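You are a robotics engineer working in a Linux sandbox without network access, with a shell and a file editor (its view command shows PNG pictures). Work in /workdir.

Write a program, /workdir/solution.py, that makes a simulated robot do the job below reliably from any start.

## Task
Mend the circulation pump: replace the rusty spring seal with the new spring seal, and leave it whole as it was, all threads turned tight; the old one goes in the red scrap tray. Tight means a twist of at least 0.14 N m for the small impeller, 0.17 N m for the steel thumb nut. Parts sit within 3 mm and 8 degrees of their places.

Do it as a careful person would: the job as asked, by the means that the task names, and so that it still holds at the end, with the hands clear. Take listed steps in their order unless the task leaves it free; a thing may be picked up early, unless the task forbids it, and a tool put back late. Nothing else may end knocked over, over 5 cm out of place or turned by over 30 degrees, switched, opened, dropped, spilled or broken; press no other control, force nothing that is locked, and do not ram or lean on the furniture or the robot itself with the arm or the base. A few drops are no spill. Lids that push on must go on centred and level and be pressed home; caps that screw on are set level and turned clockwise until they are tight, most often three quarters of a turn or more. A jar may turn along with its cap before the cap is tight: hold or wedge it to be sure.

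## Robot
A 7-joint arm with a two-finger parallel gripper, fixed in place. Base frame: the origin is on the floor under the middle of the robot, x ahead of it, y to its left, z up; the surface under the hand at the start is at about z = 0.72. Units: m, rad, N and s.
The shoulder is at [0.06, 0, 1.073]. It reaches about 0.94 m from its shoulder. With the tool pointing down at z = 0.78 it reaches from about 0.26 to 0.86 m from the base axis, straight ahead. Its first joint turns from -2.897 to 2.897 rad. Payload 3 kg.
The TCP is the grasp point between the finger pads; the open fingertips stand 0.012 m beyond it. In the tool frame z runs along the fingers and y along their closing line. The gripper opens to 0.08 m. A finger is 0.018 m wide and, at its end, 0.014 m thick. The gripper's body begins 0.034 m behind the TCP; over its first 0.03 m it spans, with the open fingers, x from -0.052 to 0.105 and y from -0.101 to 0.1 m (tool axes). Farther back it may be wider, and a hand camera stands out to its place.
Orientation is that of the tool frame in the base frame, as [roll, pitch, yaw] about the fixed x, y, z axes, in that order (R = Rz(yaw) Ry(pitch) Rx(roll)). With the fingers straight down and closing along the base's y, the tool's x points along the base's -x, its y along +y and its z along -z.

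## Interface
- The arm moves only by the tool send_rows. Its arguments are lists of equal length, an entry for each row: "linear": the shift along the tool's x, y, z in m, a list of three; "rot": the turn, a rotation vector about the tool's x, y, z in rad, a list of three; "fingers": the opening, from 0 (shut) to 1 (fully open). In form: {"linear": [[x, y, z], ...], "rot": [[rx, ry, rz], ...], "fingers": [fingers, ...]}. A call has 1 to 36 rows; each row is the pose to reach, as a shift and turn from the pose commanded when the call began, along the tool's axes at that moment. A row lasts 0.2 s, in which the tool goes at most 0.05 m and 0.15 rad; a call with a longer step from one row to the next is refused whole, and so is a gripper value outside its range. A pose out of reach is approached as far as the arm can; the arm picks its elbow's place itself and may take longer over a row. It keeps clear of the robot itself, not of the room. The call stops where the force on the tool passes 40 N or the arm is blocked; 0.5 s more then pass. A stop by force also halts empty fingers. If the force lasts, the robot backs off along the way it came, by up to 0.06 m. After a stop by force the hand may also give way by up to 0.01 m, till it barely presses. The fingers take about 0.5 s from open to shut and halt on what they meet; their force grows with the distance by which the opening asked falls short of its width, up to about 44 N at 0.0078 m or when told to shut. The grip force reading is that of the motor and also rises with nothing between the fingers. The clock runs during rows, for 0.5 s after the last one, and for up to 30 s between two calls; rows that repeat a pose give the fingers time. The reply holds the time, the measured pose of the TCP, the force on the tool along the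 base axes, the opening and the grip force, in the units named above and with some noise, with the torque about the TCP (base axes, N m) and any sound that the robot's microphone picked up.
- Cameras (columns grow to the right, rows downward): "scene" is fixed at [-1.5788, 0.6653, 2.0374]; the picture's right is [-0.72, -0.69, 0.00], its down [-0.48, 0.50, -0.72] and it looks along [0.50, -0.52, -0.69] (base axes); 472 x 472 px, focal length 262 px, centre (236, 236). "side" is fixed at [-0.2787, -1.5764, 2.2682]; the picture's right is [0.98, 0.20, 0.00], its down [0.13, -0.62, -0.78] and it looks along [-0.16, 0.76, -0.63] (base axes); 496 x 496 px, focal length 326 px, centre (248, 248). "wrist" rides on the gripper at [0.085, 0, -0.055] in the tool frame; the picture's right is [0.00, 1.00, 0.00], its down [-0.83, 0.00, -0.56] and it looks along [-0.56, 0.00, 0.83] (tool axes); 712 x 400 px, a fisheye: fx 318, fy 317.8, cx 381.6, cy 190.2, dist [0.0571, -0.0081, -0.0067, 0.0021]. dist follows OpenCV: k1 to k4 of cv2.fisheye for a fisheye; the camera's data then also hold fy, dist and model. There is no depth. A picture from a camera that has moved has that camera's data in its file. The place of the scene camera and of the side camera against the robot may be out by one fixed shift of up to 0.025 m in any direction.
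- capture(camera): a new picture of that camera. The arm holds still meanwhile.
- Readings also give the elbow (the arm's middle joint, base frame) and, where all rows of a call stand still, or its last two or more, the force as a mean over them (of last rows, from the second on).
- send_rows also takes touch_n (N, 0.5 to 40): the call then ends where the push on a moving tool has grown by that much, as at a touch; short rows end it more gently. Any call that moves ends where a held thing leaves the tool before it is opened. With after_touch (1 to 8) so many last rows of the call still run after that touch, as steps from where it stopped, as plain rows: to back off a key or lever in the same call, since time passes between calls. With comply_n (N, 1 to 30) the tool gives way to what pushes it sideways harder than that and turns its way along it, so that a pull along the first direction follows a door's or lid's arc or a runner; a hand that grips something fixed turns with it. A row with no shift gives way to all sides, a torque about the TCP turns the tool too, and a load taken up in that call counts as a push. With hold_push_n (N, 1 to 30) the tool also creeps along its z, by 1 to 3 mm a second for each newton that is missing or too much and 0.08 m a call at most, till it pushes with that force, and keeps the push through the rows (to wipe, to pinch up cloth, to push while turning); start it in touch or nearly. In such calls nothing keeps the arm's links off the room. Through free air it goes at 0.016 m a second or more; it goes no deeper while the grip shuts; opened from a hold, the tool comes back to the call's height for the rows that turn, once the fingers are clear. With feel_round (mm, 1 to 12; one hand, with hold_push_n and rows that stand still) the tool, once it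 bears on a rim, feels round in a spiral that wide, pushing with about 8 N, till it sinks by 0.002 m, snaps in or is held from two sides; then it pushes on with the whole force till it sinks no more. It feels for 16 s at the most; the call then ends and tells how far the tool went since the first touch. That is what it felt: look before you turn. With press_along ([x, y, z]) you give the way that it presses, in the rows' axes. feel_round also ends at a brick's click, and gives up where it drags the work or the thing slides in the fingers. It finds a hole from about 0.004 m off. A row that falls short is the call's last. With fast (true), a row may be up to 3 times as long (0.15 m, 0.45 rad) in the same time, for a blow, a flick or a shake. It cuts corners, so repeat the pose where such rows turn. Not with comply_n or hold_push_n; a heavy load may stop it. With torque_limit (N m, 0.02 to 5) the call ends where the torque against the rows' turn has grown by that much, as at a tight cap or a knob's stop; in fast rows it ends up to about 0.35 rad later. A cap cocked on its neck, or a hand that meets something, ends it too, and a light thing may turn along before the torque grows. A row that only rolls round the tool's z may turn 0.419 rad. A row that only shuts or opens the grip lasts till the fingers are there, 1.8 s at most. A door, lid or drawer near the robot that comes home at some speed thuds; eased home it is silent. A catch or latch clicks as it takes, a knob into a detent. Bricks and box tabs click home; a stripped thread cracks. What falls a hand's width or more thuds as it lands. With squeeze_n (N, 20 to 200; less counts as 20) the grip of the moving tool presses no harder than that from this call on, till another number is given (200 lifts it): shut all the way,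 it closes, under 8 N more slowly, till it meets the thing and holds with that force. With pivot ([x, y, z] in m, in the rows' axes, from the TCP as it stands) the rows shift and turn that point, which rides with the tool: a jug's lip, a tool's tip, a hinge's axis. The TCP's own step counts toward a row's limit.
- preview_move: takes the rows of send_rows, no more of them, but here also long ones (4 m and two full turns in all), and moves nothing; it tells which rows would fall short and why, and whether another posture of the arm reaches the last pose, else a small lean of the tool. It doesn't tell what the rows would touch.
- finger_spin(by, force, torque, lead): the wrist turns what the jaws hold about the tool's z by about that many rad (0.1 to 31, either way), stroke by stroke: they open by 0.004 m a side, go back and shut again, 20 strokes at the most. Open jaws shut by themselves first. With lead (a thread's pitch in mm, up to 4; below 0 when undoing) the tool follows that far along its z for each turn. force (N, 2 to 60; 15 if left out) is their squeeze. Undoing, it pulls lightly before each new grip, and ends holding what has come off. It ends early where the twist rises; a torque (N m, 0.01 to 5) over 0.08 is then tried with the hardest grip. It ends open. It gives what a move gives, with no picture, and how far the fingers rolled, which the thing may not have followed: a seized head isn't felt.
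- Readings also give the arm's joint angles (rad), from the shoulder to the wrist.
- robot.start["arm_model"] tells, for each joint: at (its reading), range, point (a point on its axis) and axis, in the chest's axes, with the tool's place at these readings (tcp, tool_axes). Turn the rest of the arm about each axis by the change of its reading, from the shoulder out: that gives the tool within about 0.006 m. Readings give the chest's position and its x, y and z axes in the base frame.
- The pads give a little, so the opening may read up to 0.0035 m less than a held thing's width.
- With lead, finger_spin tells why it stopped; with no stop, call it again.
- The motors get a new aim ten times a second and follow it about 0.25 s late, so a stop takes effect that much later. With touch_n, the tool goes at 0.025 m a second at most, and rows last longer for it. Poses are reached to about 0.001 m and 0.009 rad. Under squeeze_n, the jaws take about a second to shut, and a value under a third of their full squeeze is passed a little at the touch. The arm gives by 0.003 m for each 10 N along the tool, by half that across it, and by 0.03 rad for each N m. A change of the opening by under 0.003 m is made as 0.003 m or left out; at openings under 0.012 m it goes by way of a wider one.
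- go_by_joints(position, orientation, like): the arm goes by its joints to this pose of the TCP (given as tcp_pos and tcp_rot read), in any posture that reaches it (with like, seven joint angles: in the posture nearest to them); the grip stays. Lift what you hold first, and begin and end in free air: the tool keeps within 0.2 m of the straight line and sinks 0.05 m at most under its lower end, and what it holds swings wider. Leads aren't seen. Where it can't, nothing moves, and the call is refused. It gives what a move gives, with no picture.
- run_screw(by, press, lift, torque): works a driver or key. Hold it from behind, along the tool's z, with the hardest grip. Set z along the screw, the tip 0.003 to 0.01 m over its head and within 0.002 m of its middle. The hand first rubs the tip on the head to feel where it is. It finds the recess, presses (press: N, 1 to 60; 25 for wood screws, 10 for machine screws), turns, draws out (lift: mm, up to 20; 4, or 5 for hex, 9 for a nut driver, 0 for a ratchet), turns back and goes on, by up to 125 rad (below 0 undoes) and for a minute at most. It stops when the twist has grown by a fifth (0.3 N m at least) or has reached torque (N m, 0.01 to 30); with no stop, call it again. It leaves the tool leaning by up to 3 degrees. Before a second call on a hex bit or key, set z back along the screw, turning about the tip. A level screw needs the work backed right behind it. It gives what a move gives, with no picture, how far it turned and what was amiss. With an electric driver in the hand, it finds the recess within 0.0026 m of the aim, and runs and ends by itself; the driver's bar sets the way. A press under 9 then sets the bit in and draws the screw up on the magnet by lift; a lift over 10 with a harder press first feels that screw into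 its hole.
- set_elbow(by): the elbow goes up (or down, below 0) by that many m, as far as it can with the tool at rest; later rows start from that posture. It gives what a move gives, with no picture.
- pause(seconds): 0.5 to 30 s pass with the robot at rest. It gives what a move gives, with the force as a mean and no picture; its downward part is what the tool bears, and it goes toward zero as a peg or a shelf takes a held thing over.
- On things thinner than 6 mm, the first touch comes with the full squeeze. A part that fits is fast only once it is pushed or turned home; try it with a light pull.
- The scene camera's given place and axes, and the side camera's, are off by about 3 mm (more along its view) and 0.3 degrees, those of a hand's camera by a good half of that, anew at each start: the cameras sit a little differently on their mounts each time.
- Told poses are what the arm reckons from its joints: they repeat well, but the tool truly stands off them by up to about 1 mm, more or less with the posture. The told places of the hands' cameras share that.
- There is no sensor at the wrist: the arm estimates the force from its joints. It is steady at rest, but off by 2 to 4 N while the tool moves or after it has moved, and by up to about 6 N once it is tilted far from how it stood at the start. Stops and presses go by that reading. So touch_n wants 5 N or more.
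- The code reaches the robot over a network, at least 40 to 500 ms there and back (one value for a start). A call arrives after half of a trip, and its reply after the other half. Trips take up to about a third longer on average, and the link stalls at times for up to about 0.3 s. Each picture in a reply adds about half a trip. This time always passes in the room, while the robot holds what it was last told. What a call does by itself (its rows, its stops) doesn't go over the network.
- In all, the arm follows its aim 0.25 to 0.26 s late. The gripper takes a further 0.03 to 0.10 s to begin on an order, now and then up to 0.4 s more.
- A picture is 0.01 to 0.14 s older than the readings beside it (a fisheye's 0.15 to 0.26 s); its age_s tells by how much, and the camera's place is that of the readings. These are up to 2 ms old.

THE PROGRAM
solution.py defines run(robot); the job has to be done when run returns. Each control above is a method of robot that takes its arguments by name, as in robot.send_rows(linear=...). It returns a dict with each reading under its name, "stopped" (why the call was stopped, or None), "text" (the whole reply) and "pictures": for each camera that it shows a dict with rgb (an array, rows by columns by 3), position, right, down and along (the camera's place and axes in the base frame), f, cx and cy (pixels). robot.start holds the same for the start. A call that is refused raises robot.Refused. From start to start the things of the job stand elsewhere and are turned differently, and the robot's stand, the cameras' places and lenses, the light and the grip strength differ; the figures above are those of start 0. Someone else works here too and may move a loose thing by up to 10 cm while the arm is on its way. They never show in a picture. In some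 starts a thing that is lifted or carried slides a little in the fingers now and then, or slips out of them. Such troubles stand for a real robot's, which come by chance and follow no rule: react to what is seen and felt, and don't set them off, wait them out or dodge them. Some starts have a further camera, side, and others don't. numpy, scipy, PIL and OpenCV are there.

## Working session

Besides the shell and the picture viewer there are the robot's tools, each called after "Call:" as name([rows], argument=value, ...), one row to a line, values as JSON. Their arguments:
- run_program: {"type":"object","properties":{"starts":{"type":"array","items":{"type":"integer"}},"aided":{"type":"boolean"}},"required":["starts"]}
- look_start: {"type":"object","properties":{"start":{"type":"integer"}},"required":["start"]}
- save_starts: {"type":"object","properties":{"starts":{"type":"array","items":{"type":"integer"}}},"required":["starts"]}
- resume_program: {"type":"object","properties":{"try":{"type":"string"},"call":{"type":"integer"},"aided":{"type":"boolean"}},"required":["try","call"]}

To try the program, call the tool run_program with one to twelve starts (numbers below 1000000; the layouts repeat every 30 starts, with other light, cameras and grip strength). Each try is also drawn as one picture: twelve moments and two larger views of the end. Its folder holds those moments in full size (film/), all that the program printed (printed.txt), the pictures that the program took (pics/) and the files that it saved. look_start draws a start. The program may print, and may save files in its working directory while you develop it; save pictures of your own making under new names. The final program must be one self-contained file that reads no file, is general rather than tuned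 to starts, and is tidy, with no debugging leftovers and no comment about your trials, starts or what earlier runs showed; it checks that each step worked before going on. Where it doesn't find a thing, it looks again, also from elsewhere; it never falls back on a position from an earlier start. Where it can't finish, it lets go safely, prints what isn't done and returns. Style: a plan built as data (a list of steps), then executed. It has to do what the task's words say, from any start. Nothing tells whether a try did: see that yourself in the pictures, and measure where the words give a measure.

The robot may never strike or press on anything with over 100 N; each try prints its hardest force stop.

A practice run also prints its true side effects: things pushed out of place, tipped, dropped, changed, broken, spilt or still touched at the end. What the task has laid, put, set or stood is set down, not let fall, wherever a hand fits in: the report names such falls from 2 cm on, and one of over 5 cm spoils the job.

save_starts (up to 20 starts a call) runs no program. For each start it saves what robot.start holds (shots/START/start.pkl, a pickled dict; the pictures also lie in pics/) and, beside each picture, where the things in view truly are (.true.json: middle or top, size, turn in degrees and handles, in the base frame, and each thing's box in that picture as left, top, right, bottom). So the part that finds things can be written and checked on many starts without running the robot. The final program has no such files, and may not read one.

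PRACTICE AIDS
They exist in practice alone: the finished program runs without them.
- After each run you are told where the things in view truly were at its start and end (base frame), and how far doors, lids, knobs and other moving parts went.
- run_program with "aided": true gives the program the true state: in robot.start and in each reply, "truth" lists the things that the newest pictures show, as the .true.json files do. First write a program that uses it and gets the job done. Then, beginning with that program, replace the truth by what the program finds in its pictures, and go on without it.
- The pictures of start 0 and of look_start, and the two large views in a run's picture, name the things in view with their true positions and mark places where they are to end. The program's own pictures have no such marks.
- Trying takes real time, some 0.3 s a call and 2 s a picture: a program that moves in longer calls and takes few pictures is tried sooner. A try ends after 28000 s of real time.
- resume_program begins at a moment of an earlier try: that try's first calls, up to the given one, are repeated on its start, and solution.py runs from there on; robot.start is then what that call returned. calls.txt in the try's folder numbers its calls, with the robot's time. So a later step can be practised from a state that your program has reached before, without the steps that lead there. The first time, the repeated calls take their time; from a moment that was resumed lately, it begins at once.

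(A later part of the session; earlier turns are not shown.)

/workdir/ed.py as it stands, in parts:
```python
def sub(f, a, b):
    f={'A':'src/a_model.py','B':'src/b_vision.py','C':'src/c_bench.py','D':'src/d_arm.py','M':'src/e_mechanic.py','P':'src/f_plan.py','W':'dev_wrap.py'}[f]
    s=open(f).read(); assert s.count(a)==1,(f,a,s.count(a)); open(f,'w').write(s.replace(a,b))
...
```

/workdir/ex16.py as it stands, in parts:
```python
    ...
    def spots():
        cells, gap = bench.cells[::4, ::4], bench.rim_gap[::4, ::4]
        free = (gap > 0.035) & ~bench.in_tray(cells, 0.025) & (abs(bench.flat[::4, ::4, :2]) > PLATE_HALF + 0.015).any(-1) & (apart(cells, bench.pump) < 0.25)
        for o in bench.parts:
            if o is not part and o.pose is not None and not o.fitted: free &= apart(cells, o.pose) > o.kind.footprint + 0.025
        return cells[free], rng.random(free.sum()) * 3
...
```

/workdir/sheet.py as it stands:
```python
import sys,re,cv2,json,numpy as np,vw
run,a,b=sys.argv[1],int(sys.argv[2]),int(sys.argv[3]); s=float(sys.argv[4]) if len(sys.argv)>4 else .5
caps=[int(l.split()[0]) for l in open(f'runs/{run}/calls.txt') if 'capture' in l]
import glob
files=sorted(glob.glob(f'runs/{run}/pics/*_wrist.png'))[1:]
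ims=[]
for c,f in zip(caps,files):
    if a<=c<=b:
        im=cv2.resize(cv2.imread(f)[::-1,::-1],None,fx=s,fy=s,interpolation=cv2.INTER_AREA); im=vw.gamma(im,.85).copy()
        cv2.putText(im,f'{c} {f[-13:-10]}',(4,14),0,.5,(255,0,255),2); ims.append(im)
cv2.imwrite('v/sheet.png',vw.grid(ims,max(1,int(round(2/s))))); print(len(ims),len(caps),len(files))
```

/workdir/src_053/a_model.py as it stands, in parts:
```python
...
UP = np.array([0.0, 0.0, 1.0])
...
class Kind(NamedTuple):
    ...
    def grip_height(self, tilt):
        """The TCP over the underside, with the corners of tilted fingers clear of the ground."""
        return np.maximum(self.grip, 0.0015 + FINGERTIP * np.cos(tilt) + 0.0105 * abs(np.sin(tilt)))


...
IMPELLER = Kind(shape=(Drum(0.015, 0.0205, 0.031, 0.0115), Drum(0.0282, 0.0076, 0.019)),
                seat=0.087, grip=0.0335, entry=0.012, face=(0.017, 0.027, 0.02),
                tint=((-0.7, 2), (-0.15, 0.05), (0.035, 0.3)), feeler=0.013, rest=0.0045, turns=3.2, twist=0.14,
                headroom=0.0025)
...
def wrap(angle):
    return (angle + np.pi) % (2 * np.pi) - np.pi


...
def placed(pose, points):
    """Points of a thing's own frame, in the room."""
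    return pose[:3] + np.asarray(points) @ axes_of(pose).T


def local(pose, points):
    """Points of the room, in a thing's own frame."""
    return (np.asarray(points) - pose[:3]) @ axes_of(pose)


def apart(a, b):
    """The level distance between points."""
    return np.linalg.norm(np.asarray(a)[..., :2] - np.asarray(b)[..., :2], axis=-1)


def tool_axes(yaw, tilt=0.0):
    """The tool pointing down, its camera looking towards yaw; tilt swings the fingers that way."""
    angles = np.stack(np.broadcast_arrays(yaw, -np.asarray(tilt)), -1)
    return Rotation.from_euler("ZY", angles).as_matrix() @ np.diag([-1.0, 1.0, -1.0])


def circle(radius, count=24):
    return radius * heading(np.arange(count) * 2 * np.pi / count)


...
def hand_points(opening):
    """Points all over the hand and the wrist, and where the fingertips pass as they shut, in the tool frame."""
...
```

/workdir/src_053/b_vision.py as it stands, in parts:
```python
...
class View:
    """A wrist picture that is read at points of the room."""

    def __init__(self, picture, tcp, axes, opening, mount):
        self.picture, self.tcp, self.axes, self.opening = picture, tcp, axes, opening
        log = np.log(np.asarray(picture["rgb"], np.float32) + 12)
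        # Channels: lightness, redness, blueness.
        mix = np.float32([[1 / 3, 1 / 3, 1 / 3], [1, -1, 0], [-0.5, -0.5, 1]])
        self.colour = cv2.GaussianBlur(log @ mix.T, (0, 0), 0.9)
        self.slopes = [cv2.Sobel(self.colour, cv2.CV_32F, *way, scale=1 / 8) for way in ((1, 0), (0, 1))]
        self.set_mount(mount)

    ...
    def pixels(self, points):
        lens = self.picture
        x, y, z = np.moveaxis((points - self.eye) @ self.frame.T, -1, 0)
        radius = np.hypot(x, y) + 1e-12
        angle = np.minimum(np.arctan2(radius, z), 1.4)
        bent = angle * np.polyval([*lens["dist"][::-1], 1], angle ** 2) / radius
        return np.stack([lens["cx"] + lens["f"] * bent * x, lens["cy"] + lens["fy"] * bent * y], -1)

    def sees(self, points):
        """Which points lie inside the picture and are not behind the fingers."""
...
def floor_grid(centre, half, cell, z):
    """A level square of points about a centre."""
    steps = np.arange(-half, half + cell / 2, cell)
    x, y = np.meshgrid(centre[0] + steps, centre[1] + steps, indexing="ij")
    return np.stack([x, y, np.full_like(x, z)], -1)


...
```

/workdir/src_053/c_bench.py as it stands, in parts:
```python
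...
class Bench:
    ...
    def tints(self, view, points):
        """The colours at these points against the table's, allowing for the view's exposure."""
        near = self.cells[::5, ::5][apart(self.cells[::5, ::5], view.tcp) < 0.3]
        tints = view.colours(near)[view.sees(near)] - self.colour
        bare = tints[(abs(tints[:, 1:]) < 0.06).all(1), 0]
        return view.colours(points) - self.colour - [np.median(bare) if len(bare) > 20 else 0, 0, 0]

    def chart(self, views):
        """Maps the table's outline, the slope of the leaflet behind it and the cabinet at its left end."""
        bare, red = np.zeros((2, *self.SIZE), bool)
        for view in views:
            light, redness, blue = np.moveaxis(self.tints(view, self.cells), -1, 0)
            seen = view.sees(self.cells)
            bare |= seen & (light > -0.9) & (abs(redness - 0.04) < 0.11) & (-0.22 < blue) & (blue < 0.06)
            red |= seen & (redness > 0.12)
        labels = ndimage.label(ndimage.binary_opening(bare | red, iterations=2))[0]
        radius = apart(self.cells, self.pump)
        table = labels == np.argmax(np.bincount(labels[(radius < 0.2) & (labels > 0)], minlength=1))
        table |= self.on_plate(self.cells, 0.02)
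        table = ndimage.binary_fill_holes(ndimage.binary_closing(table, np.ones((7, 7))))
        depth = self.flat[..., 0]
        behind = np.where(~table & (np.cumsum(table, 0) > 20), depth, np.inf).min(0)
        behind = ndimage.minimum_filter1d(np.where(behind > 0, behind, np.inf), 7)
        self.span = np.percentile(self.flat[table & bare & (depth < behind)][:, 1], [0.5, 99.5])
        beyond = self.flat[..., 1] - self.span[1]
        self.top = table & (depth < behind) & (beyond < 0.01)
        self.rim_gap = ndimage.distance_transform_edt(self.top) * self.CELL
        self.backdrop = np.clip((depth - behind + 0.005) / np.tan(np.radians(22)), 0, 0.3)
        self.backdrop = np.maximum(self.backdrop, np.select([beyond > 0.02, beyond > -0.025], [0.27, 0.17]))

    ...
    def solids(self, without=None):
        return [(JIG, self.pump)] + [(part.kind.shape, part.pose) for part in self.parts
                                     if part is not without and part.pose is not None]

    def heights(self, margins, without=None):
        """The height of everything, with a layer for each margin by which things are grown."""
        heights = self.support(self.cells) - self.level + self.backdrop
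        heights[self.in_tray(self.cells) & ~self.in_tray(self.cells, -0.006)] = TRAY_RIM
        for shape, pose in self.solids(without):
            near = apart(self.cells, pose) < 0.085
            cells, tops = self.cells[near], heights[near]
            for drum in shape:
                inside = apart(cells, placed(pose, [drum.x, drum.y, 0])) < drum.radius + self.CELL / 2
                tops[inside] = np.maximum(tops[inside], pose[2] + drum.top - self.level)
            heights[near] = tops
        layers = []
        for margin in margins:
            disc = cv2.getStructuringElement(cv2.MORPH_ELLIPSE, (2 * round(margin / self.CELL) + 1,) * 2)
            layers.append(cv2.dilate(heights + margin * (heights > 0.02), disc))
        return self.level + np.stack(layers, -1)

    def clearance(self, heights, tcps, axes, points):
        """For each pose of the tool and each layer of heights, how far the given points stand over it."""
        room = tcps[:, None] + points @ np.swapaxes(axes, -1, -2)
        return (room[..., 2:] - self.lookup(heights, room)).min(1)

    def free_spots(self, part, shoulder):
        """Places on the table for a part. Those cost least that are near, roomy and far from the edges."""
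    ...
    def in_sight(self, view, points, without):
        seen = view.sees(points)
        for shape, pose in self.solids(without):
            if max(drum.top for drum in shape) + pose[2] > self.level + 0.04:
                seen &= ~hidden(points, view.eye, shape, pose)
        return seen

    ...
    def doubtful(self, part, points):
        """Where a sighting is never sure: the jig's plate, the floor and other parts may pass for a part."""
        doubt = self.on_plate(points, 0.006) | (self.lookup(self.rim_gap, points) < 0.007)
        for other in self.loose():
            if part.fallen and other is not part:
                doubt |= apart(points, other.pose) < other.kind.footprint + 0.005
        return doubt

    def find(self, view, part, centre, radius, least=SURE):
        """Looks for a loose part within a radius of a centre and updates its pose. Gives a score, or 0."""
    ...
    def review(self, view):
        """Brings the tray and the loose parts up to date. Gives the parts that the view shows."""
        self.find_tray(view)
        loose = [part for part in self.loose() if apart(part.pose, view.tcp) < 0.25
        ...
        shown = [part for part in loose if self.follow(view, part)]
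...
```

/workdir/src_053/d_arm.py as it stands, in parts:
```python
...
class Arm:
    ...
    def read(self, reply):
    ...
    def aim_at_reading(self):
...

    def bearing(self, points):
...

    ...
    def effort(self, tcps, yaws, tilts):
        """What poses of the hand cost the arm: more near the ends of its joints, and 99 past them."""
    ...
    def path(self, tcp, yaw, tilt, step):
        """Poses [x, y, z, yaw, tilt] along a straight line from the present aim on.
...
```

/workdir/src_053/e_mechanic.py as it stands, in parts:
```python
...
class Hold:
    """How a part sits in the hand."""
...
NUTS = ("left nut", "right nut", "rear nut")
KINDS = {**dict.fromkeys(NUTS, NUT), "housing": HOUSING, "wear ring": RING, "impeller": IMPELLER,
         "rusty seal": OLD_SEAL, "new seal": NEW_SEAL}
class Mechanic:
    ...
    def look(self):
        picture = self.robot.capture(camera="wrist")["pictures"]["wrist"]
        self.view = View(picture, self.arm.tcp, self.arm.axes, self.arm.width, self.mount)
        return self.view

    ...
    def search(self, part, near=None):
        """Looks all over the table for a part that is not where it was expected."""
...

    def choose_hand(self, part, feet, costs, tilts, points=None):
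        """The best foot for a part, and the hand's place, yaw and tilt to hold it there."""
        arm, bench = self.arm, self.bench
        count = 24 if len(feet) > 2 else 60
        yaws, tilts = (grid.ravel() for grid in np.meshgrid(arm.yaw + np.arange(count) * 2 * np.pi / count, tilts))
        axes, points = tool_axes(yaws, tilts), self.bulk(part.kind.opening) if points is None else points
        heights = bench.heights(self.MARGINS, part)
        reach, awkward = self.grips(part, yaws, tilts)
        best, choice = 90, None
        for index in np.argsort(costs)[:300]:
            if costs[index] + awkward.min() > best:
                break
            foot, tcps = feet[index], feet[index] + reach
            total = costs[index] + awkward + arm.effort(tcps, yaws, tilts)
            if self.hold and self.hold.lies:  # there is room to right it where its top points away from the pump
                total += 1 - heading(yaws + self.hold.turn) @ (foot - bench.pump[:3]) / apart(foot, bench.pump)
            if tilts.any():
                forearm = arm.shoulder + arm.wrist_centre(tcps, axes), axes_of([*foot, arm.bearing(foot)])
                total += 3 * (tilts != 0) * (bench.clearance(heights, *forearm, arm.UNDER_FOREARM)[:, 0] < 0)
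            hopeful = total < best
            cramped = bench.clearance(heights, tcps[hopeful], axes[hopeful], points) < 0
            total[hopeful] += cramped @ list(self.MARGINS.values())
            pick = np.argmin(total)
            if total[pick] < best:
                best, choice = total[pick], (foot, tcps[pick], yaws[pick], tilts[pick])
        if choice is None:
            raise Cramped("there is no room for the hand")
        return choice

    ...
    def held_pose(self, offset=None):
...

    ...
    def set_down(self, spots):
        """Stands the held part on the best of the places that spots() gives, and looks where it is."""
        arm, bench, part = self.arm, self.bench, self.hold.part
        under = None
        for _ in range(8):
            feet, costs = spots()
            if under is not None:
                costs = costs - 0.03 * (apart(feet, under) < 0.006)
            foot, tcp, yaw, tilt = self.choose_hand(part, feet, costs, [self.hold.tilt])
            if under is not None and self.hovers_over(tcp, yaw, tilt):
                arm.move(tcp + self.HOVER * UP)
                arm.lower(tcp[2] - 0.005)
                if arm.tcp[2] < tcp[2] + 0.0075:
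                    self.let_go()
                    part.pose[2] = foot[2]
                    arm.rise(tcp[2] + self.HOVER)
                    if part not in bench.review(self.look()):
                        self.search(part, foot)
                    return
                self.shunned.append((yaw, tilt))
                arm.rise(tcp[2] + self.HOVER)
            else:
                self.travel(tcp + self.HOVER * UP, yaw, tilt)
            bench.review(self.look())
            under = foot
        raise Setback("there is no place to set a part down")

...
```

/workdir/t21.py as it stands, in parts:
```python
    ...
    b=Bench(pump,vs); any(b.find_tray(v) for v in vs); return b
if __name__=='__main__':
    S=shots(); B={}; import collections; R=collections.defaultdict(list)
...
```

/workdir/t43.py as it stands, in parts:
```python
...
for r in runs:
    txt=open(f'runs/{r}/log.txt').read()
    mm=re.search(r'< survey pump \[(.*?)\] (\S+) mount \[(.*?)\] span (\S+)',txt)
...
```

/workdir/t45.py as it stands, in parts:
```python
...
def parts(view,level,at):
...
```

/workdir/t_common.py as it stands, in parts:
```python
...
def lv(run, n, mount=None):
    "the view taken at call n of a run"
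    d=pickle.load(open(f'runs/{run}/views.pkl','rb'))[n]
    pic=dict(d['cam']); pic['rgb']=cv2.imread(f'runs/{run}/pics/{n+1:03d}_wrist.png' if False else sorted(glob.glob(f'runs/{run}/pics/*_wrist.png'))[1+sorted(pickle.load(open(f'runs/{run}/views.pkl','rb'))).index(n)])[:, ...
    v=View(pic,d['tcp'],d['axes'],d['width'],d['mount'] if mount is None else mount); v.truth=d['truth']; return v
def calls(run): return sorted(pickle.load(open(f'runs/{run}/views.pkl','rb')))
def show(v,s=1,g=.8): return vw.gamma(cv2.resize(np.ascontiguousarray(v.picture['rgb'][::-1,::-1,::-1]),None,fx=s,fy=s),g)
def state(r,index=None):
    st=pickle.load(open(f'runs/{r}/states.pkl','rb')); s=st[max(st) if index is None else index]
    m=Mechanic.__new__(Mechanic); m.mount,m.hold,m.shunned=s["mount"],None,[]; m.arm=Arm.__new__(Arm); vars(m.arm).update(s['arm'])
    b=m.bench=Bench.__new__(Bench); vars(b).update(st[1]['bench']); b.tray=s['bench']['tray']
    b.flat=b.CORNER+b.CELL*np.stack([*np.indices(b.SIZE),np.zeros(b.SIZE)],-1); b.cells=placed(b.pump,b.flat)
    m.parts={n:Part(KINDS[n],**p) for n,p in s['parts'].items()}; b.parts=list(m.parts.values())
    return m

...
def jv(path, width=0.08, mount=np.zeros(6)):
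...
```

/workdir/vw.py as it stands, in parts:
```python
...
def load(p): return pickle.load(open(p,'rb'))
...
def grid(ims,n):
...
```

```bash
cd /workdir; cat > t51.py <<'E'
from t_common import *
import sys
def pics(run):
    caps=[int(l.split()[0]) for l in open(f'runs/{run}/calls.txt') if 'capture' in l]
    return dict(zip(caps,sorted(glob.glob(f'runs/{run}/pics/*_wrist.png'))[1:]))
def setarm(m,v):
    a=m.arm; a.tcp=v.tcp; a.axes=v.axes; a.aim_at_reading(); a.tilt=np.arctan2(-a.axes[2,0],-a.axes[2,2])
    a.wrist=wrap(a.bearing(a.tcp)-a.yaw+a.wrist_bias)
def uv(m,p): return None if p.pose is None else (np.round(1000*local(m.bench.pump,p.pose[:3])[:2]).astype(int).tolist(), len(p.pose), p.fallen)
if __name__=='__main__':
    m=state('055_start155',18); P=pics('054_start155'); b=m.bench; ring=m.parts['wear ring']
    print({n:uv(m,p) for n,p in m.parts.items() if not p.fitted})
    v=jv(P[313],0.0486,m.mount); print(b.find(v,ring,v.tcp,0.2),uv(m,ring))
    for c in [c for c in P if 310<=c<=355]:
        v=jv(P[c],0.0486,m.mount); setarm(m,v); shown=b.review(v)
        foot=b.foot(ring); _,tcp,yaw,tilt=m.choose_hand(ring,[foot,foot+.003*UP],[0,1.],m.TILTS)
        print(c,'hand',np.round(1000*local(b.pump,v.tcp)),round(np.degrees(wrap(m.arm.yaw-b.pump[3]))),round(np.degrees(m.arm.tilt)),ring in shown,{n:uv(m,p)[0] for n,p in m.parts.items() if not p.fitted},'->',round(np.degrees(wrap(yaw-b.pump[3]))),round(np.degrees(tilt)))
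E
python3 t51.py
```

```text
{'left nut': ([-39, 148], 4, False), 'right nut': ([33, -129], 4, False), 'rear nut': ([80, 124], 4, False), 'housing': ([-63, -128], 4, False), 'wear ring': ([-40, 220], 4, False), 'rusty seal': ([26, 331], 4, False)}
1.2558224043907706 ([56, 208], 4, False)
310 hand [ 56. 207.  73.] 166 0 True {'left nut': [-39, 148], 'right nut': [33, -129], 'rear nut': [56, 136], 'housing': [-63, -128], 'wear ring': [57, 207], 'rusty seal': [65, 207]} -> -2 -30
313 hand [ 56. 208.  77.] -2 -30 True {'left nut': [-40, 148], 'right nut': [33, -129], 'rear nut': [56, 137], 'housing': [-63, -128], 'wear ring': [56, 208], 'rusty seal': [54, 205]} -> 58 0
315 hand [ 56. 208.  73.] 46 0 True {'left nut': [-40, 148], 'right nut': [33, -129], 'rear nut': [56, 136], 'housing': [-63, -128], 'wear ring': [56, 208], 'rusty seal': [52, 201]} -> 64 7
317 hand [ 55. 207.  74.] 58 -7 True {'left nut': [-40, 148], 'right nut': [33, -129], 'rear nut': [55, 136], 'housing': [-63, -128], 'wear ring': [56, 207], 'rusty seal': [54, 200]} -> 70 0
319 hand [ 56. 207.  73.] 70 0 True {'left nut': [-40, 147], 'right nut': [33, -129], 'rear nut': [55, 136], 'housing': [-63, -128], 'wear ring': [56, 207], 'rusty seal': [55, 199]} -> 82 -7
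321 hand [ 56. 208.  75.] 82 -7 True {'left nut': [-40, 148], 'right nut': [33, -129], 'rear nut': [55, 137], 'housing': [-63, -128], 'wear ring': [56, 208], 'rusty seal': [57, 200]} -> 100 -7
323 hand [ 55. 208.  73.] 100 0 True {'left nut': [-40, 148], 'right nut': [33, -129], 'rear nut': [55, 136], 'housing': [-63, -128], 'wear ring': [56, 207], 'rusty seal': [59, 200]} -> 112 0
325 hand [ 56. 207.  73.] 111 0 True {'left nut': [-41, 148], 'right nut': [33, -129], 'rear nut': [55, 136], 'housing': [-63, -128], 'wear ring': [56, 207], 'rusty seal': [60, 200]} -> 111 7
327 hand [ 56. 207.  73.] 117 0 True {'left nut': [-40, 148], 'right nut': [33, -129], 'rear nut': [55, 136], 'housing': [-63, -128], 'wear ring': [56, 207], 'rusty seal': [61, 201]} -> 129 0
329 hand [ 56. 207.  73.] 130 0 True {'left nut': [-40, 148], 'right nut': [33, -129], 'rear nut': [55, 136], 'housing': [-63, -128], 'wear ring': [56, 207], 'rusty seal': [62, 202]} -> 142 -7
331 hand [ 56. 207.  73.] 136 0 True {'left nut': [-40, 148], 'right nut': [33, -129], 'rear nut': [55, 136], 'housing': [-63, -128], 'wear ring': [56, 207], 'rusty seal': [58, 200]} -> 112 0
333 hand [ 56. 207.  73.] 112 0 True {'left nut': [-40, 148], 'right nut': [33, -129], 'rear nut': [55, 136], 'housing': [-63, -128], 'wear ring': [56, 207], 'rusty seal': [61, 201]} -> 118 0
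335 hand [ 56. 207.  73.] -51 0 True {'left nut': [-40, 148], 'right nut': [33, -129], 'rear nut': [55, 136], 'housing': [-63, -128], 'wear ring': [56, 208], 'rusty seal': [53, 215]} -> -69 7
337 hand [ 56. 207.  74.] -63 7 True {'left nut': [-40, 148], 'right nut': [33, -129], 'rear nut': [55, 137], 'housing': [-63, -128], 'wear ring': [56, 209], 'rusty seal': [53, 217]} -> -69 0
339 hand [ 56. 209.  75.] -68 -7 True {'left nut': [-40, 148], 'right nut': [33, -129], 'rear nut': [55, 136], 'housing': [-63, -128], 'wear ring': [56, 208], 'rusty seal': [52, 212]} -> -32 0
341 hand [ 56. 208.  72.] -32 0 True {'left nut': [-40, 148], 'right nut': [33, -129], 'rear nut': [55, 136], 'housing': [-63, -128], 'wear ring': [56, 208], 'rusty seal': [48, 211]} -> -20 -7
343 hand [ 56. 208.  74.] -20 -7 True {'left nut': [-40, 148], 'right nut': [33, -129], 'rear nut': [55, 136], 'housing': [-63, -128], 'wear ring': [56, 208], 'rusty seal': [49, 208]} -> -20 0
345 hand [ 56. 208.  73.] -20 0 True {'left nut': [-40, 148], 'right nut': [33, -129], 'rear nut': [56, 136], 'housing': [-63, -128], 'wear ring': [56, 208], 'rusty seal': [50, 213]} -> -44 0
347 hand [ 56. 208.  76.] -14 14 True {'left nut': [-41, 149], 'right nut': [33, -129], 'rear nut': [55, 136], 'housing': [-63, -128], 'wear ring': [55, 208], 'rusty seal': [46, 210]} -> -8 -7
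349 hand [ 56. 208.  74.] -9 7 True {'left nut': [-41, 149], 'right nut': [33, -129], 'rear nut': [56, 136], 'housing': [-63, -128], 'wear ring': [56, 208], 'rusty seal': [47, 208]} -> -9 0
351 hand [ 55. 208.  73.] 10 0 True {'left nut': [-41, 149], 'right nut': [33, -129], 'rear nut': [55, 136], 'housing': [-63, -128], 'wear ring': [56, 208], 'rusty seal': [48, 205]} -> 22 7
353 hand [ 56. 208.  74.] 22 7 True {'left nut': [-41, 149], 'right nut': [33, -129], 'rear nut': [55, 136], 'housing': [-63, -128], 'wear ring': [55, 208], 'rusty seal': [47, 206]} -> 22 0
355 hand [ 56. 208.  74.] 10 7 True {'left nut': [-41, 149], 'right nut': [33, -129], 'rear nut': [55, 136], 'housing': [-63, -128], 'wear ring': [56, 208], 'rusty seal': [47, 205]} -> 10 0
```

```bash
cd /workdir; cat > t52.py <<'E'
from t51 import *
m=state('055_start154',7); P=pics('054_start154'); b=m.bench
def put(n,c,w):
    p=m.parts[n]; p.fitted=False; p.pose=None; v=jv(P[c],w,m.mount); print(n,b.find(v,p,v.tcp,0.03),uv(m,p))
put('housing',164,.051); put('wear ring',181,.0486)
imp=m.parts['impeller']; imp.fitted=False; imp.pose=None
print({n:uv(m,p) for n,p in m.parts.items() if not p.fitted})
for c,w in ((205,.029),(209,.029)):
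    v=jv(P[c],w,m.mount); setarm(m,v)
    m.hold=Hold(imp,np.array([0,0,IMPELLER.grip]),0.,0.)
    if hasattr(v,'carried'): v.carried=[(IMPELLER.shape,m.held_pose())]
    shown=b.review(v)
    print(c,np.round(1000*local(b.pump,v.tcp)),[n for n,p in m.parts.items() if p in shown],{n:uv(m,p) and uv(m,p)[0] for n,p in m.parts.items() if not p.fitted})
E
python3 t52.py
python3 - <<'E'
import glob,re,numpy as np
tot=bad=0
for f in sorted(glob.glob('/workdir/runs/*/log.txt')):
    for l in open(f):
        if '< review' in l:
            for it in l.split('< review')[1].split(';'):
                m=re.search(r'([a-z ]+) \[.*est-true \[([-\d.]+),([-\d.]+)',it)
                if m:
                    tot+=1
                    if np.hypot(float(m[2]),float(m[3]))>15 and int(f.split('/')[-2][:3])>=30: bad+=1; print(f.split('/')[-2],l[:5],it.strip()[:110])
print(tot,bad)
E
```

```text
housing 0.980220148905681 ([-52, -127], 4, False)
wear ring 1.239628837754329 ([-50, 354], 4, False)
{'left nut': ([-24, 208], 4, False), 'right nut': ([-51, 136], 4, False), 'rear nut': ([-29, 281], 4, False), 'housing': ([-52, -127], 4, False), 'wear ring': ([-50, 354], 4, False), 'impeller': None, 'new seal': ([-28, 206], 4, False)}
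205 [ 56. 136.  95.] ['left nut', 'rear nut', 'wear ring', 'new seal'] {'left nut': [-19, 202], 'right nut': [-51, 136], 'rear nut': [-29, 281], 'housing': [-52, -127], 'wear ring': [-50, 352], 'impeller': None, 'new seal': [-30, 207]}
209 [ 20. 148.  95.] ['rear nut', 'wear ring', 'new seal'] {'left nut': [-19, 202], 'right nut': [-51, 136], 'rear nut': [-28, 281], 'housing': [-52, -127], 'wear ring': [-50, 353], 'impeller': None, 'new seal': [-29, 207]}
030_start51   56  new seal [-43.7,-35.1,18.3][224.  90.] est-true [-82.5,118.8,22.5] tilt 90 yaw 124.0
030_start51  256  new seal [-59.2,-21.8,18.3][45. 90.] est-true [119.1,-120.8,20.5] tilt 90 yaw -48.0
030_start51  529  new seal [-59.3,-22.3,18.3][404.  90.] est-true [-114.6,78.8,21.5] tilt 90 yaw 12.0
030_start52  164  left nut [-2.0,148.2,12.4][203.  90.] est-true [-147.6,62.9,-108.3] tilt 0 yaw -45.0
030_start52  168  left nut [-75.4,27.6,12.4][54. 90.] est-true [-83.8,23.8,-108.3] tilt 0 yaw -45.0
030_start86   73  new seal [-59.1,-23.6,18.3][45. 90.] est-true [163.1,-206.7,20.5] tilt 90 yaw 70.0
030_start86  265  new seal [-58.8,-23.4,18.3][45. 90.] est-true [161.2,-124.4,23.5] tilt 90 yaw 69.0
030_start86  538  new seal [-43.0,-15.8,18.3][225.  90.] est-true [107.0,-68.9,22.5] tilt 90 yaw 15.0
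030_start88  373  left nut [51.9,236.1,13.0][  9. 180.] est-true [29.2,-21.8,13.4] tilt 180 yaw 179.0
030_start88  489  left nut [-72.0,-2.1,19.4][44. 90.] est-true [-59.2,4.5,-101.2] tilt 0 yaw -45.0
030_start89   54  new seal [-43.5,-22.8,18.3][225.  90.] est-true [-138.2,65.1,23.5] tilt 90 yaw -145.0
030_start89  241  new seal [-59.0,-12.4,18.3][404.  90.] est-true [-47.5,112.5,19.5] tilt 90 yaw -177.0
030_start89  517  new seal [-59.3,-24.8,18.3][404.  90.] est-true [190.0,-176.4,23.5] tilt 90 yaw -54.0
031_start53  251  rear nut [31.1,159.0,0.0] est-true [-16.7,-1.0,0.7] tilt 0 yaw 156.0
031_start56  366  left nut [-31.4,98.9,0.0] est-true [-28.1,-102.3,0.3] tilt 0 yaw 136.0
031_start57  233  rear nut [-46.4,253.8,4.0] est-true [13.9,-40.1,4.3] tilt 0 yaw 69.0
031_start57  353  left nut [-7.2,219.7,4.0] est-true [-71.2,48.4,4.3] tilt 0 yaw -80.0
031_start57  436  rear nut [-47.6,252.0,4.0] est-true [31.4,-26.2,4.3] tilt 0 yaw 107.0
031_start57  438  rear nut [-47.7,253.4,4.0] est-true [30.3,-25.3,4.3] tilt 0 yaw 107.0
031_start58  361  rusty seal [-46.3,358.0,4.0] est-true [20.2,-5.1,0.1] tilt 0 yaw 144.0
046_start38  166  rear nut [74.9,193.0,0.0] est-true [25.3,53.3,1.1] tilt 0 yaw 115.0
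046_start38  304  wear ring [-58.9,415.7,0.0] est-true [16.2,-11.1,1.1] tilt 0 yaw -47.0
049_start38  232  left nut [11.2,124.7,0.0] est-true [-4.1,18.0,1.2] tilt 0 yaw 134.0
049_start38  324  new seal [47.8,96.3,0.0] est-true [83.9,-57.2,1.2] tilt 0 yaw 73.0
055_start154   95  left nut [-4.1,147.2,0.0] est-true [24.5,42.5,0.4] tilt 0 yaw 96.0
055_start154  131  left nut [-23.0,207.1,0.0] est-true [55.6,-47.7,-59.6] tilt 0 yaw 140.0
055_start154  137  left nut [-23.8,207.5,0.0] est-true [54.7,-49.1,0.4] tilt 0 yaw 140.0
5768 27
```

```bash
cd /workdir; grep "< review\|< choose_hand\|====" runs/055_start154/log.txt | head -24 | cut -c1-330; python3 sheet.py 055_start154 40 140
```

```text
   0    0.0 ==== 0 survey
  15   23.1 ==== 1 take off left nut
  43   96.5 ==== 2 park left nut
  43   96.5     < choose_hand uv [-4.0,148.0,0.0] yaw 128 tilt 0
  47  101.4     < choose_hand uv [-4.0,148.0,0.0] yaw 128 tilt 0
  53  111.2     < review left nut [-4.6,147.6,0.0] est-true [-1.1,0.4,0.4] tilt 0 yaw 90.0; new seal [-29.0,207.0,0.0] est-true [-0.5,-0.1,0.4] tilt 0 yaw -180.0
  53  111.2 ==== 3 take off right nut
  85  191.8 ==== 4 park right nut
  85  191.8     < choose_hand uv [-52.0,136.0,0.0] yaw 150 tilt 0
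  89  197.0     < review left nut [-4.2,147.2,0.0] est-true [-0.7,0.5,0.4] tilt 0 yaw 90.0; new seal [-28.9,206.8,0.0] est-true [-0.3,-0.2,0.4] tilt 0 yaw -180.0
  89  197.0     < choose_hand uv [-52.0,136.0,0.0] yaw 150 tilt 0
  95  206.6     < review left nut [-4.1,147.2,0.0] est-true [24.5,42.5,0.4] tilt 0 yaw 96.0; right nut [-52.0,135.5,0.0] est-true [-1.0,0.3,0.4] tilt 0 yaw 96.0; new seal [-28.9,207.0,0.0] est-true [-0.5,-0.0,0.4] tilt 0 yaw -180.0
  95  206.6 ==== 5 take off rear nut
 127  292.7 ==== 6 park rear nut
 127  292.7     < choose_hand uv [-28.0,280.0,0.0] yaw 176 tilt 0
 131  298.7     < review right nut [-50.9,135.4,0.0] est-true [-0.1,1.0,0.4] tilt 0 yaw 96.0; new seal [-28.3,206.5,0.0] est-true [0.3,0.0,0.4] tilt 0 yaw -180.0; left nut [-23.0,207.1,0.0] est-true [55.6,-47.7,-59.6] tilt 0 yaw 140.0
 131  298.7     < choose_hand uv [-28.0,280.0,0.0] yaw 176 tilt 0
 137  308.6     < review left nut [-23.8,207.5,0.0] est-true [54.7,-49.1,0.4] tilt 0 yaw 140.0; right nut [-51.2,135.6,0.0] est-true [-0.4,0.9,0.4] tilt 0 yaw 96.0; rear nut [-28.7,280.9,0.0] est-true [-0.8,-0.9,0.4] tilt 0 yaw 140.0; new seal [-28.4,206.4,0.0] est-true [0.2,-0.1,0.4] tilt 0 yaw -180.0
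 137  308.6 ==== 7 take off housing
 145  326.4 ==== 8 park housing
 145  326.4     < choose_hand uv [-64.0,-128.0,0.0] yaw 15 tilt 0
 150  331.9     < review right nut [-54.0,135.4,0.0] est-true [-2.3,-1.2,0.4] tilt 0 yaw 96.0
 152  336.3     < review right nut [-52.5,135.3,0.0] est-true [-1.1,-0.2,0.4] tilt 0 yaw 96.0; rear nut [-29.9,281.1,0.0] est-true [-1.8,-1.5,0.4] tilt 0 yaw 140.0; new seal [-29.8,206.9,0.0] est-true [-1.1,-0.7,0.4] tilt 0 yaw -180.0; left nut [26.1,96.0,0.0] est-true [-0.9,-0.1,0.4] tilt 0 yaw 90.0
 156  344.8     < review right nut [-51.3,135.5,0.0] est-true [-0.4,0.8,0.4] tilt 0 yaw 96.0; rear nut [-27.8,280.8,0.0] est-true [-0.1,-0.3,0.4] tilt 0 yaw 140.0; new seal [-27.8,206.3,0.0] est-true [0.7,0.2,0.4] tilt 0 yaw -180.0
6 43 43
```

View /workdir/v/sheet.png

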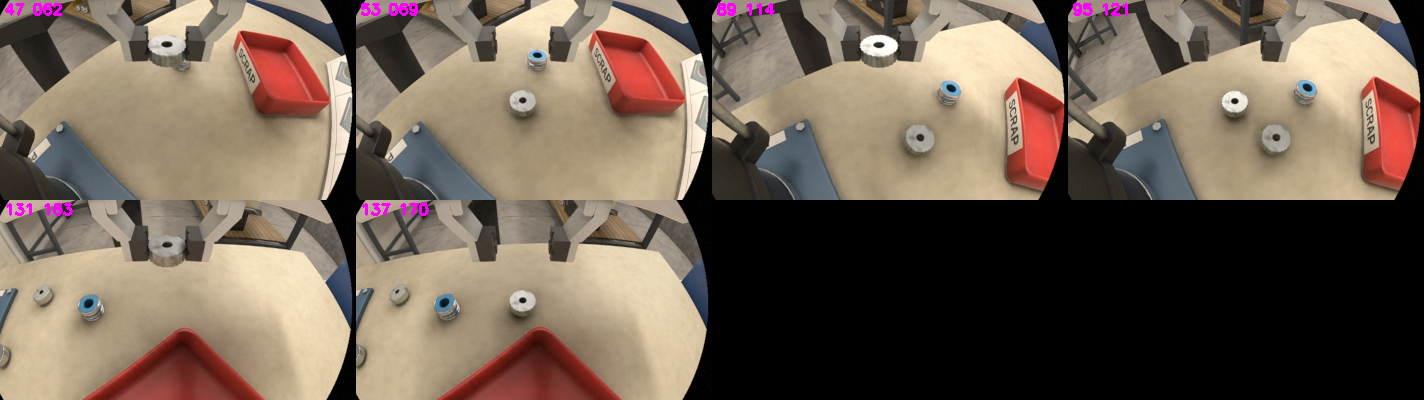

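```bash
cd /workdir; python3 - <<'E'
import re
def sub(f,a,b):
    s=open(f).read(); assert s.count(a)==1,(f,a,s.count(a)); open(f,'w').write(s.replace(a,b))
sub('src/b_vision.py','''    def __init__(self, picture, tcp, axes, opening, mount):
        self.picture, self.tcp, self.axes, self.opening = picture, tcp, axes, opening
''','''    def __init__(self, picture, tcp, axes, opening, mount, carried=()):
        self.picture, self.tcp, self.axes, self.opening = picture, tcp, axes, opening
        self.carried = carried  # the shape and the pose of what the hand holds
''')
sub('src/c_bench.py','''        for shape, pose in self.solids(without):
            if max(drum.top''','''        for shape, pose in (*self.solids(without), *view.carried):
            if max(drum.top''')
sub('src/c_bench.py',"            if part.fallen and other is not part:\n","            if other is not part:\n")
sub('src/c_bench.py','''    def chart(self, views):
        """Maps the table's outline, the slope of the leaflet behind it and the cabinet at its left end."""
        bare, red = np.zeros((2, *self.SIZE), bool)
        for view in views:
            light, redness, blue = np.moveaxis(self.tints(view, self.cells), -1, 0)
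            seen = view.sees(self.cells)
            bare |= seen & (light > -0.9) & (abs(redness - 0.04) < 0.11) & (-0.22 < blue) & (blue < 0.06)
            red |= seen & (redness > 0.12)
''','''    def surfaces(self, view, points):
        """Which points have the colour of the bare table, and which are reddened by the tray."""
        light, red, blue = np.moveaxis(self.tints(view, points), -1, 0)
        return np.array([(light > -0.9) & (abs(red - 0.04) < 0.11) & (-0.22 < blue) & (blue < 0.06), red > 0.12])

    def clutter(self, view, foot, radius):
        """The area within a radius of a foot on which the view shows something other than the table or the tray."""
        points = floor_grid(foot, radius, 0.002, foot[2])
        strange = ~self.surfaces(view, points).any(0) & self.in_sight(view, points, None)
        return (ndimage.binary_opening(strange, np.ones((3, 3))) & (apart(points, foot) < radius)).sum() * 0.002 ** 2

    def chart(self, views):
        """Maps the table's outline, the slope of the leaflet behind it and the cabinet at its left end."""
        bare, red = np.any([self.surfaces(view, self.cells) & view.sees(self.cells) for view in views], 0)
''')
sub('src/e_mechanic.py','''        self.view = View(picture, self.arm.tcp, self.arm.axes, self.arm.width, self.mount)
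''','''        carried = [(self.hold.part.kind.shape, self.held_pose())] if self.hold else []
        self.view = View(picture, self.arm.tcp, self.arm.axes, self.arm.width, self.mount, carried)
''')
E
cat > t53.py <<'E'
from t_common import *
import re,sys,os
out=[];ims=[]
runs=[r.split('/')[-2] for r in sorted(glob.glob('runs/*/views.pkl')) if int(r.split('/')[-2][:3])>=27 and os.path.exists(r.replace('views','states'))]
runs=runs[int(sys.argv[1])::int(sys.argv[2])]
for r in runs:
    try:
        st=pickle.load(open(f'runs/{r}/states.pkl','rb')); assert 1 in st
        V=pickle.load(open(f'runs/{r}/views.pkl','rb')); files=sorted(glob.glob(f'runs/{r}/pics/*_wrist.png'))[1:]
        if len(files)!=len(V): continue
    except Exception: continue
    F=dict(zip(sorted(V),files)); L=open(f'runs/{r}/log.txt').read().split('\n'); step=None; pic=None; held=None; m=None
    for i,l in enumerate(L):
        if g:=re.search(r'==== (\d+)',l): step=int(g[1]); held=None
        if g:=re.search(r'> set_down (.*)',l): held=g[1].strip(); pic=None
        if l.endswith('picture'): pic=int(l.split()[0])
        if held and pic and (g:=re.search(r'< choose_hand uv \[([-\d.]+),([-\d.]+),([-\d.]+)\].* tilt (-?\d+)',l)) and any('touch_n' in x for x in L[i+1:i+3]):
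            k=max(x for x in st if x<=step)
            try: m=state(r,k)
            except Exception: break
            b=m.bench; p=m.parts[held]; p.pose=None; p.fitted=False
            d=V[pic]; P=dict(d['cam']); P['rgb']=cv2.imread(F[pic])[:,:,::-1]; tilt=np.radians(float(g[4]))
            foot=placed(b.pump,np.array([float(g[1]),float(g[2]),float(g[3])])/1000)
            yaw=np.arctan2(-d['axes'][0,1],d['axes'][1,1])
            v=View(P,d['tcp'],d['axes'],d['width'],d['mount'],[(p.kind.shape,np.array([*(d['tcp']-p.kind.grip_height(tilt)*UP),b.pump[3] +(yaw-b.pump[3])*1]))])
            c=1e6*b.clutter(v,foot,p.kind.footprint+.006); out.append((held,c))
            if c>40:
                print(r,pic,held,round(c),g[4]); im=show(v,.5); q=(np.array([711,399])-v.pixels(foot+circle(p.kind.footprint+.006)))*.5
                for a in q: cv2.circle(im,tuple(int(x) for x in a),1,(0,0,255),-1)
                cv2.putText(im,f'{r} {pic} {c:.0f}',(4,14),0,.5,(255,0,255),2); ims.append(im)
            held=None
for n in sorted({h for h,_ in out}): a=np.array([c for h,c in out if h==n]); print(n,len(a),np.percentile(a,[50,90,99,100]).round())
if ims: cv2.imwrite(f'v/cl{sys.argv[1]}.png',vw.grid(ims[:24],4))
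E
nproc; (python3 t53.py 0 2 > /tmp/a.txt 2>&1 & python3 t53.py 1 2 > /tmp/b.txt 2>&1 & wait); cat /tmp/a.txt /tmp/b.txt; python3 t51.py | cut -c1-260 | head -8
```

```text
2
housing 9 [0. 0. 0. 0.]
impeller 9 [0. 0. 0. 0.]
left nut 8 [0. 0. 0. 0.]
rear nut 10 [0. 0. 0. 0.]
right nut 10 [0. 0. 0. 0.]
rusty seal 10 [0. 0. 0. 0.]
wear ring 9 [0. 0. 0. 0.]
031_start49 434 right nut 60 -52
031_start54 262 new seal 56 -52
housing 9 [0. 0. 0. 0.]
impeller 10 [0. 0. 0. 0.]
left nut 8 [0. 0. 0. 0.]
new seal 2 [28. 50. 55. 56.]
rear nut 8 [0. 0. 0. 0.]
right nut 10 [ 0.  6. 55. 60.]
rusty seal 11 [0. 0. 0. 0.]
wear ring 9 [0. 0. 0. 0.]
{'left nut': ([-39, 148], 4, False), 'right nut': ([33, -129], 4, False), 'rear nut': ([80, 124], 4, False), 'housing': ([-63, -128], 4, False), 'wear ring': ([-40, 220], 4, False), 'rusty seal': ([26, 331], 4, False)}
1.2558224043907706 ([56, 208], 4, False)
310 hand [ 56. 207.  73.] 166 0 True {'left nut': [-39, 148], 'right nut': [33, -129], 'rear nut': [56, 136], 'housing': [-63, -128], 'wear ring': [57, 207], 'rusty seal': [26, 331]} -> 166 0
313 hand [ 56. 208.  77.] -2 -30 True {'left nut': [-40, 148], 'right nut': [33, -129], 'rear nut': [56, 137], 'housing': [-63, -128], 'wear ring': [56, 208], 'rusty seal': [25, 331]} -> -2 0
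315 hand [ 56. 208.  73.] 46 0 True {'left nut': [-40, 148], 'right nut': [33, -129], 'rear nut': [56, 136], 'housing': [-63, -128], 'wear ring': [56, 208], 'rusty seal': [25, 331]} -> 64 0
317 hand [ 55. 207.  74.] 58 -7 True {'left nut': [-40, 148], 'right nut': [33, -129], 'rear nut': [55, 136], 'housing': [-63, -128], 'wear ring': [56, 207], 'rusty seal': [25, 331]} -> 64 0
319 hand [ 56. 207.  73.] 70 0 True {'left nut': [-40, 147], 'right nut': [33, -129], 'rear nut': [55, 136], 'housing': [-63, -128], 'wear ring': [56, 207], 'rusty seal': [25, 331]} -> 70 0
321 hand [ 56. 208.  75.] 82 -7 True {'left nut': [-40, 148], 'right nut': [33, -129], 'rear nut': [55, 137], 'housing': [-63, -128], 'wear ring': [56, 208], 'rusty seal': [25, 331]} -> 82 0
```

```bash
cd /workdir; cat > t54.py <<'E'
from t51 import *
m=state('055_start154',7); P=pics('054_start154'); b=m.bench
imp=m.parts['impeller']; imp.fitted=False; imp.pose=None
for n in ('housing','wear ring'): m.parts[n].pose=None; m.parts[n].fitted=False
for c in (205,209):
    v=jv(P[c],.029,m.mount); setarm(m,v); m.hold=Hold(imp,np.array([0,0,IMPELLER.grip]),0.,0.); v.carried=[(IMPELLER.shape,m.held_pose())]
    foot=np.array([*v.tcp[:2],b.level]); print(c,1e6*b.clutter(v,foot,IMPELLER.footprint+.006))
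    pts=floor_grid(foot,.034,.002,foot[2]); s=b.in_sight(v,pts,None); st=~b.surfaces(v,pts).any(0)
    im=show(v,1); 
    for q,a,bb in zip((np.array([711,399])-v.pixels(pts)).reshape(-1,2),s.ravel(),st.ravel()):
        im[int(q[1]),int(q[0])]=(0,0,255) if a and bb else (0,255,0) if a else (255,0,0)
    cv2.imwrite(f'v/c{c}.png',cv2.resize(im[50:350,180:480],None,fx=2,fy=2,interpolation=0))
cv2.imwrite('v/sheet.png',np.hstack([cv2.imread(f'v/c{c}.png') for c in (205,209)]))
E
python3 t54.py
```

```text
205 0.0
209 0.0
```

View /workdir/v/sheet.png

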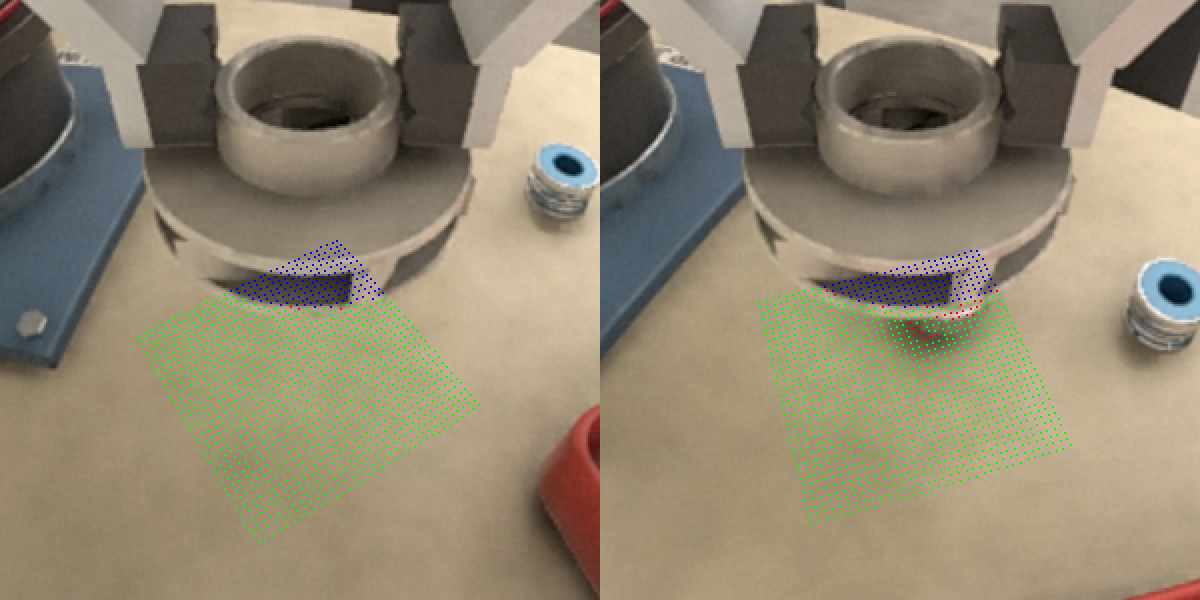

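```bash
cd /workdir; python3 - <<'E'
def sub(f,a,b):
    s=open(f).read(); assert s.count(a)==1,(f,a,s.count(a)); open(f,'w').write(s.replace(a,b))
sub('src/c_bench.py','''        """The area within a radius of a foot on which the view shows something other than the table or the tray."""
''','''        """The points about a foot at which the view shows something other than the table or the tray."""
''')
sub('src/c_bench.py','''        return (ndimage.binary_opening(strange, np.ones((3, 3))) & (apart(points, foot) < radius)).sum() * 0.002 ** 2
''','''        return points[ndimage.binary_opening(strange, np.ones((4, 4))) & (apart(points, foot) < radius)]
''')
f='src/e_mechanic.py'
sub(f,'''    def choose_hand(self, part, feet''','''    def crowding(self, heights, tcps, axes, points):
        """What it costs that poses of the hand come close to things."""
        return (self.bench.clearance(heights, tcps, axes, points) < 0) @ list(self.MARGINS.values())

    def upright_cost(self, heights, kind, foot, yaws):
        """What it costs an upright hand, at best, to fetch a part from a foot."""
        tcps = np.tile(foot + kind.grip * UP, (len(yaws), 1))
        crowding = self.crowding(heights, tcps, tool_axes(yaws), hand_points(kind.opening))
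        return min((self.arm.effort(tcps, yaws, 0 * yaws) + crowding).min(), 1)

    def choose_hand(self, part, feet''')
sub(f,'''            cramped = bench.clearance(heights, tcps[hopeful], axes[hopeful], points) < 0
            total[hopeful] += cramped @ list(self.MARGINS.values())
''','''            total[hopeful] += self.crowding(heights, tcps[hopeful], axes[hopeful], points)
            if self.hold and self.hold.tilt and total.min() < best:
                total += self.upright_cost(heights, part.kind, foot, yaws)
''')
sub(f,'''        under = None
        for _ in range(8):
            feet, costs = spots()
''','''        under, clutter, radius = None, np.empty((0, 3)), part.kind.footprint
        for _ in range(8):
            feet, costs = spots()
            costs = costs + (apart(feet[:, None], clutter) < radius + 0.015).any(1)
''')
sub(f,'''            under = foot
''','''            under, clutter = foot, np.vstack([clutter, bench.clutter(self.view, foot, radius + 0.006)])
''')
E
sed -i 's/c=1e6\*b.clutter(v,foot,p.kind.footprint+.006)/c=4*len(b.clutter(v,foot,p.kind.footprint+.006))/; s/if c>40/if c>0/' t53.py
cat > t55.py <<'E'
from t51 import *
import t_common
for dx,dy in ((0,0),(0,.004),(0,.008),(0,.012),(-.01,.006),(.01,.004),(-.02,-.02),(0,-.03),(-.04,-.04)):
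    m=state('055_start158',20); b=m.bench; p=m.parts['left nut']; p.pose[:3]=placed(b.pump,local(b.pump,p.pose[:3])+[dx,dy,0]); s=''
    for k in range(4):
        foot=b.foot(p); t0=time.time()
        try: _,tcp,yaw,tilt=m.choose_hand(p,[foot,foot+.003*UP],[0,1.],m.TILTS)
        except Cramped: s+=' cramped'; break
        s+=f' pick {uv(m,p)[0]} tilt {np.degrees(tilt):.0f}'
        if tilt==0: break
        m.hold=Hold(p,(foot-tcp)@tool_axes(yaw,tilt)*[1,0,1],0.,tilt); p.pose=None
        feet,costs=b.free_spots(p,m.arm.shoulder); foot,_,yaw,_=m.choose_hand(p,feet,costs,[tilt]); m.hold=None; p.pose=np.array([*foot,0]); s+=f' ({time.time()-t0:.1f}s)'
    print(dx,dy,s)
E
python3 t55.py;  (python3 t53.py 0 2 > /tmp/a.txt 2>&1 & python3 t53.py 1 2 > /tmp/b.txt 2>&1 & wait); cat /tmp/a.txt /tmp/b.txt
```

```text
0 0  pick [8, 149] tilt 0
0 0.004  pick [8, 153] tilt 0
0 0.008  pick [8, 157] tilt 0
0 0.012  pick [8, 161] tilt 14 (0.6s) pick [44, 172] tilt 0
-0.01 0.006  pick [-2, 155] tilt 7 (0.6s) pick [32, 172] tilt 0
0.01 0.004  pick [18, 153] tilt 0
-0.02 -0.02  pick [-12, 129] tilt 0
0 -0.03  pick [8, 119] tilt 0
-0.04 -0.04  pick [-32, 109] tilt 14 (0.6s) pick [44, 172] tilt 0
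housing 9 [0. 0. 0. 0.]
impeller 9 [0. 0. 0. 0.]
left nut 8 [0. 0. 0. 0.]
rear nut 10 [0. 0. 0. 0.]
right nut 10 [0. 0. 0. 0.]
rusty seal 10 [0. 0. 0. 0.]
wear ring 9 [0. 0. 0. 0.]
031_start49 434 right nut 28 -52
031_start54 262 new seal 32 -52
housing 9 [0. 0. 0. 0.]
impeller 10 [0. 0. 0. 0.]
left nut 8 [0. 0. 0. 0.]
new seal 2 [16. 29. 32. 32.]
rear nut 8 [0. 0. 0. 0.]
right nut 10 [ 0.  3. 25. 28.]
rusty seal 11 [0. 0. 0. 0.]
wear ring 9 [0. 0. 0. 0.]
```

```bash
cd /workdir; for f in runs/*/printed.txt; do d=$(dirname $f); if grep -q "left the fingers" $f && ! grep -q "DROP " $d/log.txt 2>/dev/null; then echo "$(basename $d): $(grep 'left the fingers' $f | cut -d: -f1 | tr '\n' ',') $(grep -c 'Not done' $f)"; fi; done; ls runs | wc -l
```

```text
022_start20: put on rear nut, 0
022_start23: take off housing, 1
023_start35: park rear nut, 1
023_start38: park right nut, 0
024_start62:     raise Slipped("the part has left the fingers"),<run_path>.Slipped, 0
025_start73:     raise Slipped("the part has left the fingers"),<run_path>.Slipped, 0
026_start78:     raise Slipped("the part has left the fingers"),<run_path>.Slipped, 0
028_start81: left nut could not tip,again left nut,left nut could not tip, 0
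028_start82: new seal could not tip,left nut could not tip,    raise Slipped("the part has left the fingers"),<run_path>.Slipped, 0
028_start83: new seal could not tip,left nut could not tip,again left nut,again left nut, 0
029_start51: park new seal,again new seal, 0
029_start89: again left nut,new seal could not tip, 0
030_start51: left nut could not tip,again left nut, 0
030_start89: left nut could not tip, 0
032_start107: park left nut, 0
032_start111: put on right nut,put on right nut, 1
033_start111: put on wear ring,put on right nut, 0
035_start120: park right nut, 0
035_start122: put on right nut, 0
036_start129: put on wear ring, 0
036_start138: park rear nut,put on left nut,put on rear nut, 0
046_start18: take off housing, 0
046_start35: put on housing, 0
046_start38: park left nut, 1
051_start46: dump left nut, 0
052_start147: park rear nut,put on left nut,put on left nut,put on rear nut, 0
052_start149: park rear nut,put on left nut, 0
052_start151: park wear ring,put on impeller, 1
054_start154: take off housing, 0
055_start154: park housing, 1
235
```

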